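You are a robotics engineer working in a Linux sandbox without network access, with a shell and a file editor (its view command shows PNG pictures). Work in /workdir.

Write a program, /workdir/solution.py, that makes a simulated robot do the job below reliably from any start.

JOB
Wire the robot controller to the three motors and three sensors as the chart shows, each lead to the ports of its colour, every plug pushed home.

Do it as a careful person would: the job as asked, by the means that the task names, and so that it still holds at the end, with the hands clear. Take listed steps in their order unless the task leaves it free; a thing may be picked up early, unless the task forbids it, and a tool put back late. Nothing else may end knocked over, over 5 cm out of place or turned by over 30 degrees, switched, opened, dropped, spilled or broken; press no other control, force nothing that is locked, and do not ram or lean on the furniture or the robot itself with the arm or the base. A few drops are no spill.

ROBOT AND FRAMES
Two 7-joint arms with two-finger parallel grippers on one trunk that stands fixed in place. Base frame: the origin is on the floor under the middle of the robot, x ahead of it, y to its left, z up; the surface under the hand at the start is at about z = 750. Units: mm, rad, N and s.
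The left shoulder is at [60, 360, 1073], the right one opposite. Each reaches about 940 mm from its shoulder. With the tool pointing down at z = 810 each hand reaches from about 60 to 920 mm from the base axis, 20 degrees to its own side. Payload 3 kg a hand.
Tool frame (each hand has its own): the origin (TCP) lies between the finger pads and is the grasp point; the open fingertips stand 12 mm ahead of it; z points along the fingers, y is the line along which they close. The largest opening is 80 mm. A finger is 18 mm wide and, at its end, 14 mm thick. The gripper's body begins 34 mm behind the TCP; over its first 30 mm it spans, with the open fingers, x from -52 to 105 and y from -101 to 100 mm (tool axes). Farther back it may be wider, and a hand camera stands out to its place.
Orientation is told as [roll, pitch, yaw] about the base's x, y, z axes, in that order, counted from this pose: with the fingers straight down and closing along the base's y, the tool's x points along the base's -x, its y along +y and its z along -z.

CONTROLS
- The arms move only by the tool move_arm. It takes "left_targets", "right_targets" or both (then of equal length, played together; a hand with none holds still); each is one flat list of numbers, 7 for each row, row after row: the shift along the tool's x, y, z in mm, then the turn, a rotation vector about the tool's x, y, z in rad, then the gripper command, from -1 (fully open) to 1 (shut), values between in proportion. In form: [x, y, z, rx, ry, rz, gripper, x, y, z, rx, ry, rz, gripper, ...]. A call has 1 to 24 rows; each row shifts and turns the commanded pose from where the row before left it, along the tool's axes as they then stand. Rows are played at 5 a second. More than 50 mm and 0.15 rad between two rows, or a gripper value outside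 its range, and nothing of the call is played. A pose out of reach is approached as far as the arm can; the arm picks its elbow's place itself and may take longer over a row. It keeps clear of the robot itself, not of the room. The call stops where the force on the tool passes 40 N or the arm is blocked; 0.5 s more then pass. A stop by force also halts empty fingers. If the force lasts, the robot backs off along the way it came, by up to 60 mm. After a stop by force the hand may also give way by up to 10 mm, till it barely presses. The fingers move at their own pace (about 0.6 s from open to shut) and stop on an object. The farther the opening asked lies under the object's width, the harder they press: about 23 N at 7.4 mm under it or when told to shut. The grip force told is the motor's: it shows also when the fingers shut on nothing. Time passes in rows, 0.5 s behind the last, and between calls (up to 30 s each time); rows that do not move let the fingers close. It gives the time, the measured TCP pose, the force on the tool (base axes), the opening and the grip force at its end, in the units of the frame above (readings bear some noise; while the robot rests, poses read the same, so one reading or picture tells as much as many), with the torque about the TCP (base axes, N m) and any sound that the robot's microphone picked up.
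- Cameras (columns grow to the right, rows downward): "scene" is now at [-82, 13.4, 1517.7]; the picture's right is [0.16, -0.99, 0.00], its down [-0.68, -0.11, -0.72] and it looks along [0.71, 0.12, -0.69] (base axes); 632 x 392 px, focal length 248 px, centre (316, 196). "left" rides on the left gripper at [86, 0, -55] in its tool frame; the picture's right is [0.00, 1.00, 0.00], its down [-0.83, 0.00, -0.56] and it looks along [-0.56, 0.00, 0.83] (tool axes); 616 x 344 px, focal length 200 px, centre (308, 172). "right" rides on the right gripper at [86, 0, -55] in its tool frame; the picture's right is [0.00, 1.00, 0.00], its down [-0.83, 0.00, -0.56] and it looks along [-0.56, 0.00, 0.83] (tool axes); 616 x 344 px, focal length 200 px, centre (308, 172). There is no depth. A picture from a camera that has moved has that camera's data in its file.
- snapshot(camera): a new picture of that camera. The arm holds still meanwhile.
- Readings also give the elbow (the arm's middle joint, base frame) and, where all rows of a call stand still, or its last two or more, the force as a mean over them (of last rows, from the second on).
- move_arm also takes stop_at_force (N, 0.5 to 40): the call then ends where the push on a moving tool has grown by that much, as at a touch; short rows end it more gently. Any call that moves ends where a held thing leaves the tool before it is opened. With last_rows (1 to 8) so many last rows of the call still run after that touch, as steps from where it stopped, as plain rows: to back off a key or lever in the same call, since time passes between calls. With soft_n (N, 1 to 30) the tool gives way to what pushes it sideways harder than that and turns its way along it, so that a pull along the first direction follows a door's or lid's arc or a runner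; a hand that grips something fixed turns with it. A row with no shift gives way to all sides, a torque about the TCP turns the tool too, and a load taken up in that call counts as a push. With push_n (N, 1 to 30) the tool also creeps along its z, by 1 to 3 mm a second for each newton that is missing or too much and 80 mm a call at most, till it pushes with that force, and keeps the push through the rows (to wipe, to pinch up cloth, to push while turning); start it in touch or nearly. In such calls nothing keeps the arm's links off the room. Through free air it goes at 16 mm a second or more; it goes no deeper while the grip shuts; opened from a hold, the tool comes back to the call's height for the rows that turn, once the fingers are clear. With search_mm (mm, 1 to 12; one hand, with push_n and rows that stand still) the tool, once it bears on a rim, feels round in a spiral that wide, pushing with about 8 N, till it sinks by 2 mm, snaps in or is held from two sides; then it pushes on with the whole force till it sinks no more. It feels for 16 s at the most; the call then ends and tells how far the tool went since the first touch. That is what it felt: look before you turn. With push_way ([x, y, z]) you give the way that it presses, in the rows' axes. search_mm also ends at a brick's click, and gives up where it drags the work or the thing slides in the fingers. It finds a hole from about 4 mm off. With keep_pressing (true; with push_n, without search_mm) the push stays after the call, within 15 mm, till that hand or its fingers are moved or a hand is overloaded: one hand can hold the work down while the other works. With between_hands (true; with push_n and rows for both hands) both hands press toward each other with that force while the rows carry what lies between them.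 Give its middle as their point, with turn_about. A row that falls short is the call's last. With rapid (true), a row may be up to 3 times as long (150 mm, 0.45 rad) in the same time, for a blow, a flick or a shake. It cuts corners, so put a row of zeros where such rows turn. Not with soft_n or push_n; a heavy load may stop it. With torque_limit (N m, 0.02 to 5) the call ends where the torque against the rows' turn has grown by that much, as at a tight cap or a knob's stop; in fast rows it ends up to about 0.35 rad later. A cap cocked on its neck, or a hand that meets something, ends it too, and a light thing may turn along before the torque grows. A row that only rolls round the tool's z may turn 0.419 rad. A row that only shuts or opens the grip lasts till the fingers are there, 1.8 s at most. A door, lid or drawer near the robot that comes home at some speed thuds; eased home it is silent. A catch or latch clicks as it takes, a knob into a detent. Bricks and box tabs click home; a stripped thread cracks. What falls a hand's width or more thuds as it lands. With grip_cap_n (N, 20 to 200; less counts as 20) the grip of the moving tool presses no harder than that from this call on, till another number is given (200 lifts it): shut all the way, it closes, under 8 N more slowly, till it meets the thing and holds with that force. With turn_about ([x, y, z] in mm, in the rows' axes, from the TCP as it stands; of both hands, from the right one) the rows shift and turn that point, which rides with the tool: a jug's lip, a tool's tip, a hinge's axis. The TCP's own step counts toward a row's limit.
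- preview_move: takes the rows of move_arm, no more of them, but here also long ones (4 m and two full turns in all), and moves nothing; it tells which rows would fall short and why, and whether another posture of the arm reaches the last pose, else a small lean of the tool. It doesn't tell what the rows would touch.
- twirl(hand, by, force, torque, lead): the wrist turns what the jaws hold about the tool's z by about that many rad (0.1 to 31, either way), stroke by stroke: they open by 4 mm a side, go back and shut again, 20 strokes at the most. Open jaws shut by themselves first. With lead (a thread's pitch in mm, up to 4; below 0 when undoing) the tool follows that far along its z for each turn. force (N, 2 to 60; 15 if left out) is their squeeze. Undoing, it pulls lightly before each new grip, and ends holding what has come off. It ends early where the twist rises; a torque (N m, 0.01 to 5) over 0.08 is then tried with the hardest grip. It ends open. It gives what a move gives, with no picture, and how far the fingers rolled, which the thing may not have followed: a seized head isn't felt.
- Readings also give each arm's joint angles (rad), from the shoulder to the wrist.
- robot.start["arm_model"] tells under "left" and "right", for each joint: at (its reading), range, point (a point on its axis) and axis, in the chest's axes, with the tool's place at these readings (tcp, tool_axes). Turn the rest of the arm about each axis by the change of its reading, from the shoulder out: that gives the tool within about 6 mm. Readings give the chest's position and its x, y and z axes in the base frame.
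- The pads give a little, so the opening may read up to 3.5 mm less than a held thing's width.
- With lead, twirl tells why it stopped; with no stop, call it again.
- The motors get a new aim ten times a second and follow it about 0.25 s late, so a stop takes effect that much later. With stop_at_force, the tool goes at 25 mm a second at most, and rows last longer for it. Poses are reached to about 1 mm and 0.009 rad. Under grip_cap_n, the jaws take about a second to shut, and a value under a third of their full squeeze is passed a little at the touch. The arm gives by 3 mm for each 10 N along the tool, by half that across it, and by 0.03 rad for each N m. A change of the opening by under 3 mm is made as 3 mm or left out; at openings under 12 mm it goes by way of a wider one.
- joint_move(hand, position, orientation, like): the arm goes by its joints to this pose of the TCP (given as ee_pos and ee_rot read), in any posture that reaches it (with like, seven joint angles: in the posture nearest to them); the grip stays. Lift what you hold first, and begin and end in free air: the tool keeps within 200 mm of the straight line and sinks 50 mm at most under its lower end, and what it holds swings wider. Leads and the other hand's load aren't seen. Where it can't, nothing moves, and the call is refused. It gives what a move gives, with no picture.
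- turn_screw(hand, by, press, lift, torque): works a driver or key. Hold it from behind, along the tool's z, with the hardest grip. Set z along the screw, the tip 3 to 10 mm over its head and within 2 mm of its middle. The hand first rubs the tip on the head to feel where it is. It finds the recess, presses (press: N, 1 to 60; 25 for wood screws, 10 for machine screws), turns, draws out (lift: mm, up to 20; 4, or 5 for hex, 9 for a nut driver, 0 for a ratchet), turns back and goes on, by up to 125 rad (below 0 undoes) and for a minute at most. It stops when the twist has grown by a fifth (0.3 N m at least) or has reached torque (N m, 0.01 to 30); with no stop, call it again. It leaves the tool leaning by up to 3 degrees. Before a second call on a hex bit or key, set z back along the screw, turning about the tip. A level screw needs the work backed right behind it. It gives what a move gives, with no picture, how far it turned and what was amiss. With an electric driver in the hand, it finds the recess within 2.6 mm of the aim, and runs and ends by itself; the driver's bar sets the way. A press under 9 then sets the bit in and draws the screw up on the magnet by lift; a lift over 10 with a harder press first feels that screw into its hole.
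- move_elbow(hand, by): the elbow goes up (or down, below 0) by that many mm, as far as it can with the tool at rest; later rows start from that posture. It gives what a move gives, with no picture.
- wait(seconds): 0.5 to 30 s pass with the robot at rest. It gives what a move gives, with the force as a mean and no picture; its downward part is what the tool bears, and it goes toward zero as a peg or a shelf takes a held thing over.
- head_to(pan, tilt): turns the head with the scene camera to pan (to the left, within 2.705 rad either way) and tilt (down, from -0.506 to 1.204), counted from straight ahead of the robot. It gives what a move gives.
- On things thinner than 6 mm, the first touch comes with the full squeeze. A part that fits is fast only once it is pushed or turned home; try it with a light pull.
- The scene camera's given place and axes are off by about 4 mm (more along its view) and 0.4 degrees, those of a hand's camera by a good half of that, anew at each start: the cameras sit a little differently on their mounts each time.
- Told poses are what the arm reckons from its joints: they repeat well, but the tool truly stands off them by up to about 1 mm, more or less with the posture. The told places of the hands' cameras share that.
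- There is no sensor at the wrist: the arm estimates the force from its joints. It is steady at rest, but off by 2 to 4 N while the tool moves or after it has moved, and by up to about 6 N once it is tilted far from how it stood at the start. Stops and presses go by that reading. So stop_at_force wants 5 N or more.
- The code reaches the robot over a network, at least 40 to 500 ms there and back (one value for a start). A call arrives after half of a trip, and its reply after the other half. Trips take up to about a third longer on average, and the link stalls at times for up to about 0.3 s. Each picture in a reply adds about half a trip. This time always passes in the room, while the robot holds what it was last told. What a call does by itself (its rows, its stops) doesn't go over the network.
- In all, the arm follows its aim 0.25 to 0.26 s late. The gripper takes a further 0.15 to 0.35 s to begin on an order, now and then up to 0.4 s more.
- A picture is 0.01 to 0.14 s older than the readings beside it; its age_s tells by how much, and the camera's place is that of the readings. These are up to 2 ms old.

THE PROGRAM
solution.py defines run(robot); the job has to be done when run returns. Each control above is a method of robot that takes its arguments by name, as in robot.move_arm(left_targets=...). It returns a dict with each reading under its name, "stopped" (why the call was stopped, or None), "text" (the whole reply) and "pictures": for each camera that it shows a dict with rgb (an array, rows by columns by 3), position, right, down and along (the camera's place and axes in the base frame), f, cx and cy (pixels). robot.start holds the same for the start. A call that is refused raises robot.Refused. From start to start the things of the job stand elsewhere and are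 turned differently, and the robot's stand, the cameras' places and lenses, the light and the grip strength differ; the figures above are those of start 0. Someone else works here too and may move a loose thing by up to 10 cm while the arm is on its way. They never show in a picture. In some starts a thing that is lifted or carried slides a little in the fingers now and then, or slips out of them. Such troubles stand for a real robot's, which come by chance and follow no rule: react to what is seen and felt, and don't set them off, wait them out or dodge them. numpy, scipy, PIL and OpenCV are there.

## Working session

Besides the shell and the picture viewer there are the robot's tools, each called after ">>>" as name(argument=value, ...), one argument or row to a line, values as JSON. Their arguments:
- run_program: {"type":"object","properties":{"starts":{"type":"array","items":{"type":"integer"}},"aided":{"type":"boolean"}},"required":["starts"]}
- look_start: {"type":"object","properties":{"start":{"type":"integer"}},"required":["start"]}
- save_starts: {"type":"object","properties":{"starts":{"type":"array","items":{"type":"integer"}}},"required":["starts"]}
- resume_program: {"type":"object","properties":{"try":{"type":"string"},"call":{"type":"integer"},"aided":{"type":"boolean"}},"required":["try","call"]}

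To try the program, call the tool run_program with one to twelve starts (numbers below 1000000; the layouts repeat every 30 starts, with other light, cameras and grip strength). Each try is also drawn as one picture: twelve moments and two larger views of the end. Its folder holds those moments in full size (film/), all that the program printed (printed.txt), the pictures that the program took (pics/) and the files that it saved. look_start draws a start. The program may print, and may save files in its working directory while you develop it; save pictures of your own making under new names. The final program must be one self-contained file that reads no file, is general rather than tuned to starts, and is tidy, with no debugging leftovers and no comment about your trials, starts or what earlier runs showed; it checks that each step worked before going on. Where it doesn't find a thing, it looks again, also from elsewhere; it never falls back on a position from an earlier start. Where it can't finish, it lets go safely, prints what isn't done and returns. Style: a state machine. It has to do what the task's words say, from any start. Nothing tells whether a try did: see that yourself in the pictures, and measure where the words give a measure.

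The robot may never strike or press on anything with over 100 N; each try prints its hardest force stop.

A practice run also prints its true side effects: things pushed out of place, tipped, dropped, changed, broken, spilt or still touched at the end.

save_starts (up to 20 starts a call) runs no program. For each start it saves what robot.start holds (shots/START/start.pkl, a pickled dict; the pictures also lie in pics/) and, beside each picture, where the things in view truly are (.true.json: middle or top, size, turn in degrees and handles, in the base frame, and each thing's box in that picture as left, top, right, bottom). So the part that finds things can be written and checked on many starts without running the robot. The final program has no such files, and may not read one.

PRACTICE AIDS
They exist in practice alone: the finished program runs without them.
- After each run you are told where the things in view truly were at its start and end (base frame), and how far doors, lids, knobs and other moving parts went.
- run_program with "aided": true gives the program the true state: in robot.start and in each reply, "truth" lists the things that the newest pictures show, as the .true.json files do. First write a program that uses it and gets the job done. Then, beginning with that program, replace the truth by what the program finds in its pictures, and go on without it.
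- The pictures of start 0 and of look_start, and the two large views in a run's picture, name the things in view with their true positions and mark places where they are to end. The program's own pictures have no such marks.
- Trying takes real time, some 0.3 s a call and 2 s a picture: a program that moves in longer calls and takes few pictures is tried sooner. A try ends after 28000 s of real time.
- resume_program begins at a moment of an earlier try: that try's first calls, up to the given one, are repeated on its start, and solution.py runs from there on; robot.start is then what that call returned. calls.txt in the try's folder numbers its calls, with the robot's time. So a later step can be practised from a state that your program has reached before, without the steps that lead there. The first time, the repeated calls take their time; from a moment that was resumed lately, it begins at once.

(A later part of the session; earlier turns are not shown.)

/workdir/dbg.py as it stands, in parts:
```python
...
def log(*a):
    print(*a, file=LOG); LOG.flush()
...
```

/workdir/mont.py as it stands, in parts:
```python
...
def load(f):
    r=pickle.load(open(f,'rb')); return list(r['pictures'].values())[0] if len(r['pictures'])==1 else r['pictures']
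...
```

View /workdir/v/a.png

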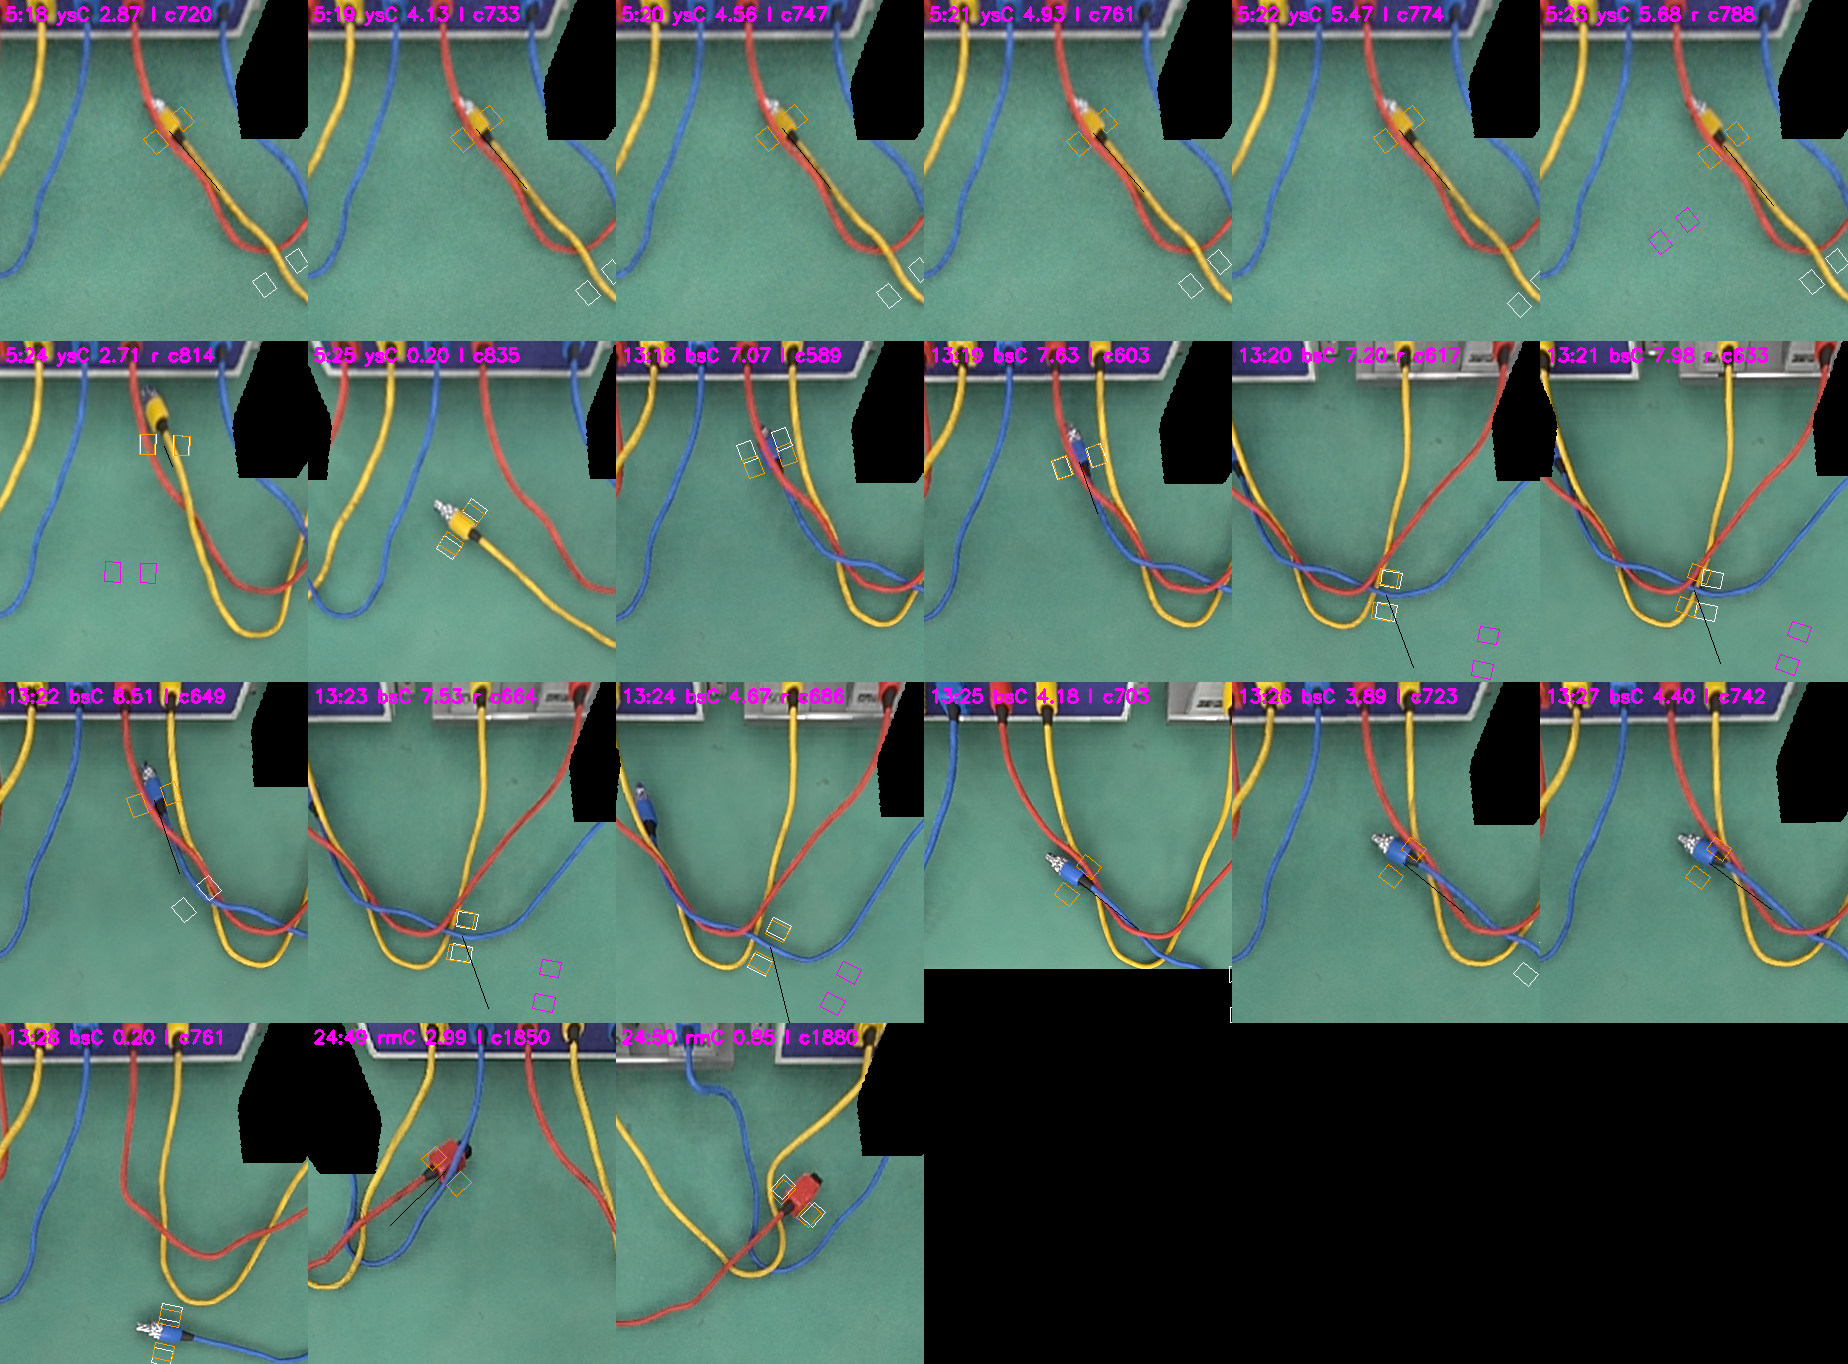

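```bash
cd /workdir && grep -h "out of reach" runs/01[2-8]_start*/log.txt | sed -E 's/ F \[.*(left|right) hand out/ out/' | cut -c1-150 | awk '{print $1,$4,$5,$6,$7,$(NF-12),$(NF-11),$(NF-10),$(NF-9),$(NF-8),$(NF-7),$(NF-6),$(NF-5),$(NF-4),$(NF-3),$(NF-2)}' | sort | uniq | head -50; python - <<'E'
import pickle,numpy as np
np.set_printoptions(precision=3,suppress=True)
s=pickle.load(open('/workdir/shots/0/start.pkl','rb'))
m=s['arm_model']['left']
print(m.keys() if isinstance(m,dict) else type(m))
print(m)
E
```

```text
l (521.2,338.9,883.2|r2 p-17 y88) out (row 16: joint 1, 7 at its end (1 is at
l (563.3,-71.9,924.4|r-0 p3 y0) out 3 (row 3: joint 1 at its end (1 is at
l (564.3,-72.4,925.4|r-1 p3 y0) out 3 (row 3: joint 1 at its end (1 is at
l (579.3,-53.4,925.2|r-0 p8 y0) out 2 (row 2: joint 1 at its end (1 is at
l (580.1,-54.1,924.7|r0 p8 y0) out 2 (row 2: joint 1 at its end (1 is at
l (580.3,-54.9,924.9|r-0 p8 y-0) out 2 (row 2: joint 1 at its end (1 is at
l (580.6,-54.4,924.6|r-0 p7 y0) out 2 (row 2: joint 1 at its end (1 is at
l (581.3,-54.5,923.9|r-0 p7 y-0) out 2 (row 2: joint 1 at its end (1 is at
l (581.3,-55.1,924.6|r-0 p7 y-0) out 2 (row 2: joint 1 at its end (1 is at
l (581.5,-54.8,925.1|r0 p7 y-0) out 2 (row 2: joint 1 at its end (1 is at
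l (581.6,-54.2,924.8|r-0 p8 y-0) out 2 (row 2: joint 1 at its end (1 is at
l (581.9,-53.9,924.4|r0 p7 y0) out 2 (row 2: joint 1 at its end (1 is at
l (582.0,-54.5,924.3|r-0 p7 y0) out 2 (row 2: joint 1 at its end (1 is at
l (582.5,-54.3,924.5|r-0 p8 y0) out 2 (row 2: joint 1 at its end (1 is at
l (582.5,-54.5,924.6|r-0 p8 y0) out 2 (row 2: joint 1 at its end (1 is at
l (582.6,-53.9,924.3|r-0 p8 y0) out 2 (row 2: joint 1 at its end (1 is at
l (582.7,-54.5,925.0|r-0 p7 y-0) out 2 (row 2: joint 1 at its end (1 is at
l (583.1,-53.1,924.5|r-0 p8 y0) out 2 (row 2: joint 1 at its end (1 is at
l (590.5,-42.9,816.4|r0 p-18 y39) out (row 9: joint 1, 2, 7 at its end (1 is
l (599.8,-38.2,815.9|r0 p-18 y41) out (row 8: joint 1, 2, 7 at its end (1 is
l (599.9,-39.3,816.3|r0 p-18 y39) out (row 8: joint 1, 2, 7 at its end (1 is
l (601.2,-48.8,886.5|r0 p-3 y45) out (row 8: joint 1, 7 at its end (1 is at
l (603.0,-54.6,885.0|r-0 p-4 y43) out (row 8: joint 1, 7 at its end (1 is at
l (603.3,272.2,888.2|r3 p-17 y153) out (row 1: joint 2, 7 at its end (1 is at
l (603.5,269.8,889.0|r3 p-17 y153) out (row 1: joint 2, 7 at its end (1 is at
l (607.0,-56.5,882.9|r-0 p-4 y29) out 8 (row 8: joint 1 at its end (1 is at
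l (610.1,-52.8,884.1|r0 p-4 y32) out 8 (row 8: joint 1 at its end (1 is at
l (610.2,-30.1,816.2|r-0 p-18 y42) out (row 8: joint 1, 2, 7 at its end (1 is
l (638.3,-41.4,886.8|r-0 p-4 y21) out 8 (row 8: joint 1 at its end (1 is at
l (660.7,105.2,851.4|r0 p-18 y54) out (row 12: joint 1, 7 at its end (1 is at
l -> (583.3,-47.5,780.9|r-0 p-18 y36) (row 5: joint 1, 2, 7 at its end (1 is
l -> (589.7,-43.5,813.0|r0 p-18 y39) (row 2: joint 1, 2, 7 at its end (1 is
l -> (593.9,-41.3,809.5|r0 p-18 y40) (row 3: joint 1, 2, 7 at its end (1 is
l -> (594.6,-40.0,799.5|r0 p-17 y40) (row 7: joint 1, 2, 7 at its end (1 is
l -> (596.7,-40.0,810.0|r0 p-18 y41) (row 3: joint 1, 2, 7 at its end (1 is
l -> (599.8,-51.2,872.4|r0 p-2 y45) (row 3: joint 1, 7 at its end (1 is at
l -> (600.3,-48.3,883.2|r-0 p-3 y45) (row 1: joint 1, 7 at its end (1 is at
l -> (600.6,-56.6,863.7|r-1 p-3 y45) (row 4: joint 1, 2, 7 at its end (1 is
l -> (602.1,276.1,883.9|r3 p-17 y153) (row 2: joint 2, 7 at its end (1 is at
l -> (602.2,-35.9,804.8|r0 p-18 y41) (row 5: joint 1, 2, 7 at its end (1 is
l -> (603.0,-54.2,882.7|r-0 p-4 y43) (row 1: joint 1, 7 at its end (1 is at
l -> (607.0,-56.6,881.7|r-1 p-4 y29) 1 (row 1: joint 1 at its end (1 is at
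l -> (607.7,-59.8,812.1|r-2 p-4 y37) (row 18: joint 1, 2 at its end (1 is at
l -> (608.7,-32.1,814.2|r-0 p-18 y42) (row 2: joint 1, 2, 7 at its end (1 is
l -> (610.5,-52.9,881.6|r0 p-4 y32) 1 (row 1: joint 1 at its end (1 is at
l -> (616.0,-50.7,835.6|r-1 p-4 y40) 22 (row 22: joint 1 at its end (1 is at
l -> (637.7,-43.1,879.1|r-1 p-4 y22) 1 (row 1: joint 1 at its end (1 is at
l -> (639.2,-42.9,872.8|r-1 p-4 y23) 2 (row 2: joint 1 at its end (1 is at
r (494.2,92.2,924.6|r0 p6 y0) out 4 (row 4: joint 1 at its end (1 is at
r (494.8,92.8,924.5|r-0 p6 y-0) out 4 (row 4: joint 1 at its end (1 is at
dict_keys(['at', 'range', 'point', 'axis', 'slides', 'tcp', 'tool_axes'])
{'at': [0.10472, -0.3934, 0.14067, 2.36422, 0.05829, 1.16972, 0.21328], 'range': [[-2.86234, 2.86234], [-1.72788, 1.72788], [-2.86234, 2.86234], [0.10472, 3.03687], [-2.86234, 2.86234], [-0.57596, 3.12414], [-3.64774, 2.07694]], 'point': [[60.0, 360.0, 0.0], [60.0, 360.0, 0.0], [-60.5, 372.7, 291.9], [13.4, 353.3, 323.2], [389.3, 267.5, 248.3], [389.3, 267.5, 248.3], [475.1, 249.0, 141.1]], 'axis': [[0.0, 0.0, -1.0], [0.1045, 0.9945, 0.0], [0.3812, -0.04, -0.9236], [0.2323, 0.9712, 0.0538], [-0.8993, 0.1934, 0.3922], [0.2103, 0.9776, 0.0002], [0.0019, -0.0006, 1.0]], 'slides': [False, False, False, False, False, False, False], 'tcp': [474.9, 249.1, 41.1], 'tool_axes': [[-1.0, -0.0014, 0.0019], [-0.0014, 1.0, 0.0006], [-0.0019, 0.0006, -1.0]]}
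```

```bash
cd /workdir && ls runs/018_start5 | grep -v pkl; grep -m3 "" runs/018_start5/calls.txt; grep -c "" runs/018_start5/calls.txt; grep -h "out of reach" runs/018_start5/calls.txt | head -3 | cut -c1-400;  for r in 012 013 014 018; do for f in runs/${r}_start*/log.txt; do n=$(grep -c "out of reach" $f); [ $n -gt 0 ] && echo $f $n; done; done; grep -n -B3 -A1 "out of reach" runs/018_start5/log.txt | cut -c1-220 | head -40
```

```text
calls.txt
film
film.png
log.txt
pics
printed.txt
solution.py
1 2.0 s move_arm
2 4.2 s move_arm
3 4.2 s snapshot
870
runs/014_start0/log.txt 19
runs/014_start12/log.txt 3
runs/014_start5/log.txt 2
runs/018_start0/log.txt 7
runs/018_start12/log.txt 12
runs/018_start13/log.txt 5
runs/018_start17/log.txt 3
runs/018_start24/log.txt 15
runs/018_start5/log.txt 14
769-     pic 182
770-     l 4r  -> (578.4,-51.9,925.5|r-0 p7 y-0) F [ 0.6  0.7 -2.1] w 79.8 t 812.1   
771-     pic 183
772:     l 4r  -> (582.0,-54.5,924.3|r-0 p7 y0) F [ 0.2 -0.2 -1.6] w 79.8 t 813.3   left hand out of reach, approached as far as the arm can: row 2 (row 2: joint 1 at its end (1 is at the should
773-     pic 184
--
891-     pic 210
892-     l 4r  -> (577.9,-52.1,925.5|r-0 p8 y-0) F [ 0.6 -0.9 -0.8] w 80.0 t 954.3   
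893-     pic 211
894:     l 4r  -> (582.7,-54.5,925.0|r-0 p7 y-0) F [-0.3 -1.4 -0.1] w 80.0 t 955.6   left hand out of reach, approached as far as the arm can: row 2 (row 2: joint 1 at its end (1 is at the should
895-     pic 212
--
1141-GRASP call 722 t 1216.9 
1142-     l 9r  -> (584.0,-48.8,814.5|r0 p-18 y36) F [ 0.5 -1.6 -1.5] w 23.3 t 1219.6   
1143-     l 6r 8 -> (583.0,-48.2,788.3|r0 p-18 y36) F [ 0.3 -1.2  0.4] w 23.3 t 1221.5   
1144:     l 12r 8 -> (583.3,-47.5,780.9|r-0 p-18 y36) F [-0.8 -0.3 -0.4] w 23.3 t 1223.3   left hand out of reach, approached as far as the arm can: row 5 (row 5: joint 1, 2, 7 at its end (1 is at the 
1145-LET_GO call 725 t 1223.3 
--
1161-     pic 274
1162-     fit yellow sensor (717.7,56.3,756.4|r-3 p1 y40) score 0.63 moved [ 1.1 -0.8  0. ]
1163-GRASP call 735 t 1236.0 
1164:     l 9r  -> (599.9,-39.3,816.3|r0 p-18 y39) F [-0.5  0.  -1.7] w 16.4 t 1238.3   left hand out of reach, approached as far as the arm can: row 8 (row 8: joint 1, 2, 7 at its end (1 is at the 
1165:     l 9r 8 -> (593.9,-41.3,809.5|r0 p-18 y40) F [0.4 0.2 1.4] w 16.4 t 1239.5   left hand out of reach, approached as far as the arm can: row 3 (row 3: joint 1, 2, 7 at its end (1 is at the 
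1166-     l 26r 8 -> (590.5,-43.5,799.1|r-0 p-18 y39) F [0.1 0.6 0.1] w 16.4 t 1243.0   
--
1183-     pic 278
1184-     fit yellow sensor (718.1,56.6,756.1|r-1 p0 y40) score 0.66 moved [ 1.3 -0.2  0.5]
1185-GRASP call 749 t 1256.1 
1186:     l 9r  -> (590.5,-42.9,816.4|r0 p-18 y39) F [-0.4  1.7 -1.2] w 23.3 t 1258.7   left hand out of reach, approached as far as the arm can: row 9 (row 9: joint 1, 2, 7 at its end (1 is at the 
1187:     l 8r 8 -> (589.7,-43.5,813.0|r0 p-18 y39) F [-0.4 -0.5  0.7] w 23.3 t 1259.6   left hand out of reach, approached as far as the arm can: row 2 (row 2: joint 1, 2, 7 at its end (1 is at the 
1188-     l 26r 8 -> (587.1,-45.0,801.3|r0 p-17 y38) F [-0.2  0.2 -0.1] w 23.3 t 1263.1   
--
1205-     pic 282
1206-     fit yellow sensor (716.5,55.7,757.3|r-1 p1 y40) score 0.64 moved [ 0.5 -1.1 -0.2]
1207-GRASP call 763 t 1276.0 
1208:     l 9r  -> (599.8,-38.2,815.9|r0 p-18 y41) F [ 0.3  0.7 -0.3] w 19.5 t 1278.5   left hand out of reach, approached as far as the arm can: row 8 (row 8: joint 1, 2, 7 at its end (1 is at the 
1209:     l 8r 8 -> (596.7,-40.0,810.0|r0 p-18 y41) F [-1.2  0.2  0.1] w 19.5 t 1279.7   left hand out of reach, approached as far as the arm can: row 3 (row 3: joint 1, 2, 7 at its end (1 is at the 
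1210:     l 24r 8 -> (594.6,-40.0,799.5|r0 p-17 y40) F [ 0.  -0.3  0.4] w 19.5 t 1281.7   left hand out of reach, approached as far as the arm can: row 7 (row 7: joint 1, 2, 7 at its end (1 is at the 
1211-LET_GO call 766 t 1281.7 
--
```

```bash
cd /workdir && cat > st2.py <<'E'
import re,glob,sys
for f in sorted(glob.glob(f'runs/{sys.argv[1]}_start*/log.txt')):
    s=f.split('start')[1].split('/')[0]; k=0; n=None; out=[]; odd=[]; sh=[]
    for l in open(f):
        if l.startswith('   filled'):
            n=l.split()[1].count('1'); odd=[]; sh=eval(l[l.index('short')+6:l.index(' pics')])
        m=re.match(r'   plug (\w\w) \((\S+),(\S+),(\S+)\|r(\S+) p(\S+) y(\S+)\) (\S+)',l)
        if m:
            n+=1
            if m.group(1)[1]=='m' and abs(float(m.group(5)))>25 or float(m.group(4))>762 or float(m.group(8))<0.36: odd.append(f"{m.group(1)} z{float(m.group(4))-757.5:.0f} r{m.group(5)} p{m.group(6)} s{m.group(8)}")
        if re.match('APPROACH|PRESS|FINISH',l):
            if n!=12 or odd or (sh and max(sh)>3): out.append(f"{k}:"+(f"n={n} " if n!=12 else '')+','.join(odd)+(f" short{max(sh)}" if sh and max(sh)>3 else ''))
            k+=1
        if 'none' in l and 'option' in l: out.append(f'{k}:'+l.split()[2]+' none')
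    print(s,' | '.join(out)[:900])
E
python st2.py 018
```

```text
0 3:ys z1 r-0 p3 s0.33 | 4:ys z1 r-0 p3 s0.33 | 5:n=11  | 6:ys z1 r0 p4 s0.30 | 7:ys z1 r-1 p4 s0.31 | 8:ys z1 r-1 p2 s0.27 | 9:ys z1 r-1 p3 s0.30 | 10:n=11  | 11:ys z1 r-1 p3 s0.30
12 4:ym z1 r-5 p-1 s0.35 | 35:rm z5 r-1 p18 s0.73
13 17:bs z3 r-1 p8 s0.34 | 18:bs z2 r-1 p10 s0.30 | 19:bs z1 r-1 p4 s0.34 | 24:bs z2 r1 p10 s0.29
17 32:bm z11 r-2 p1 s0.72,ym z-1 r95 p-1 s0.44 | 43:ym z1 r1 p2 s0.35,bm z4 r-3 p4 s0.31
18 
2 4: short4.0 | 7:rs z0 r0 p2 s0.34 | 12:ym z-2 r104 p5 s0.39
22 13:n=9 
24 19:rm z5 r10 p2 s0.70
25 
28 
4 3:ym z-1 r95 p-0 s0.70 | 8:bs z-0 r-2 p1 s0.30
5 1:n=11 
```

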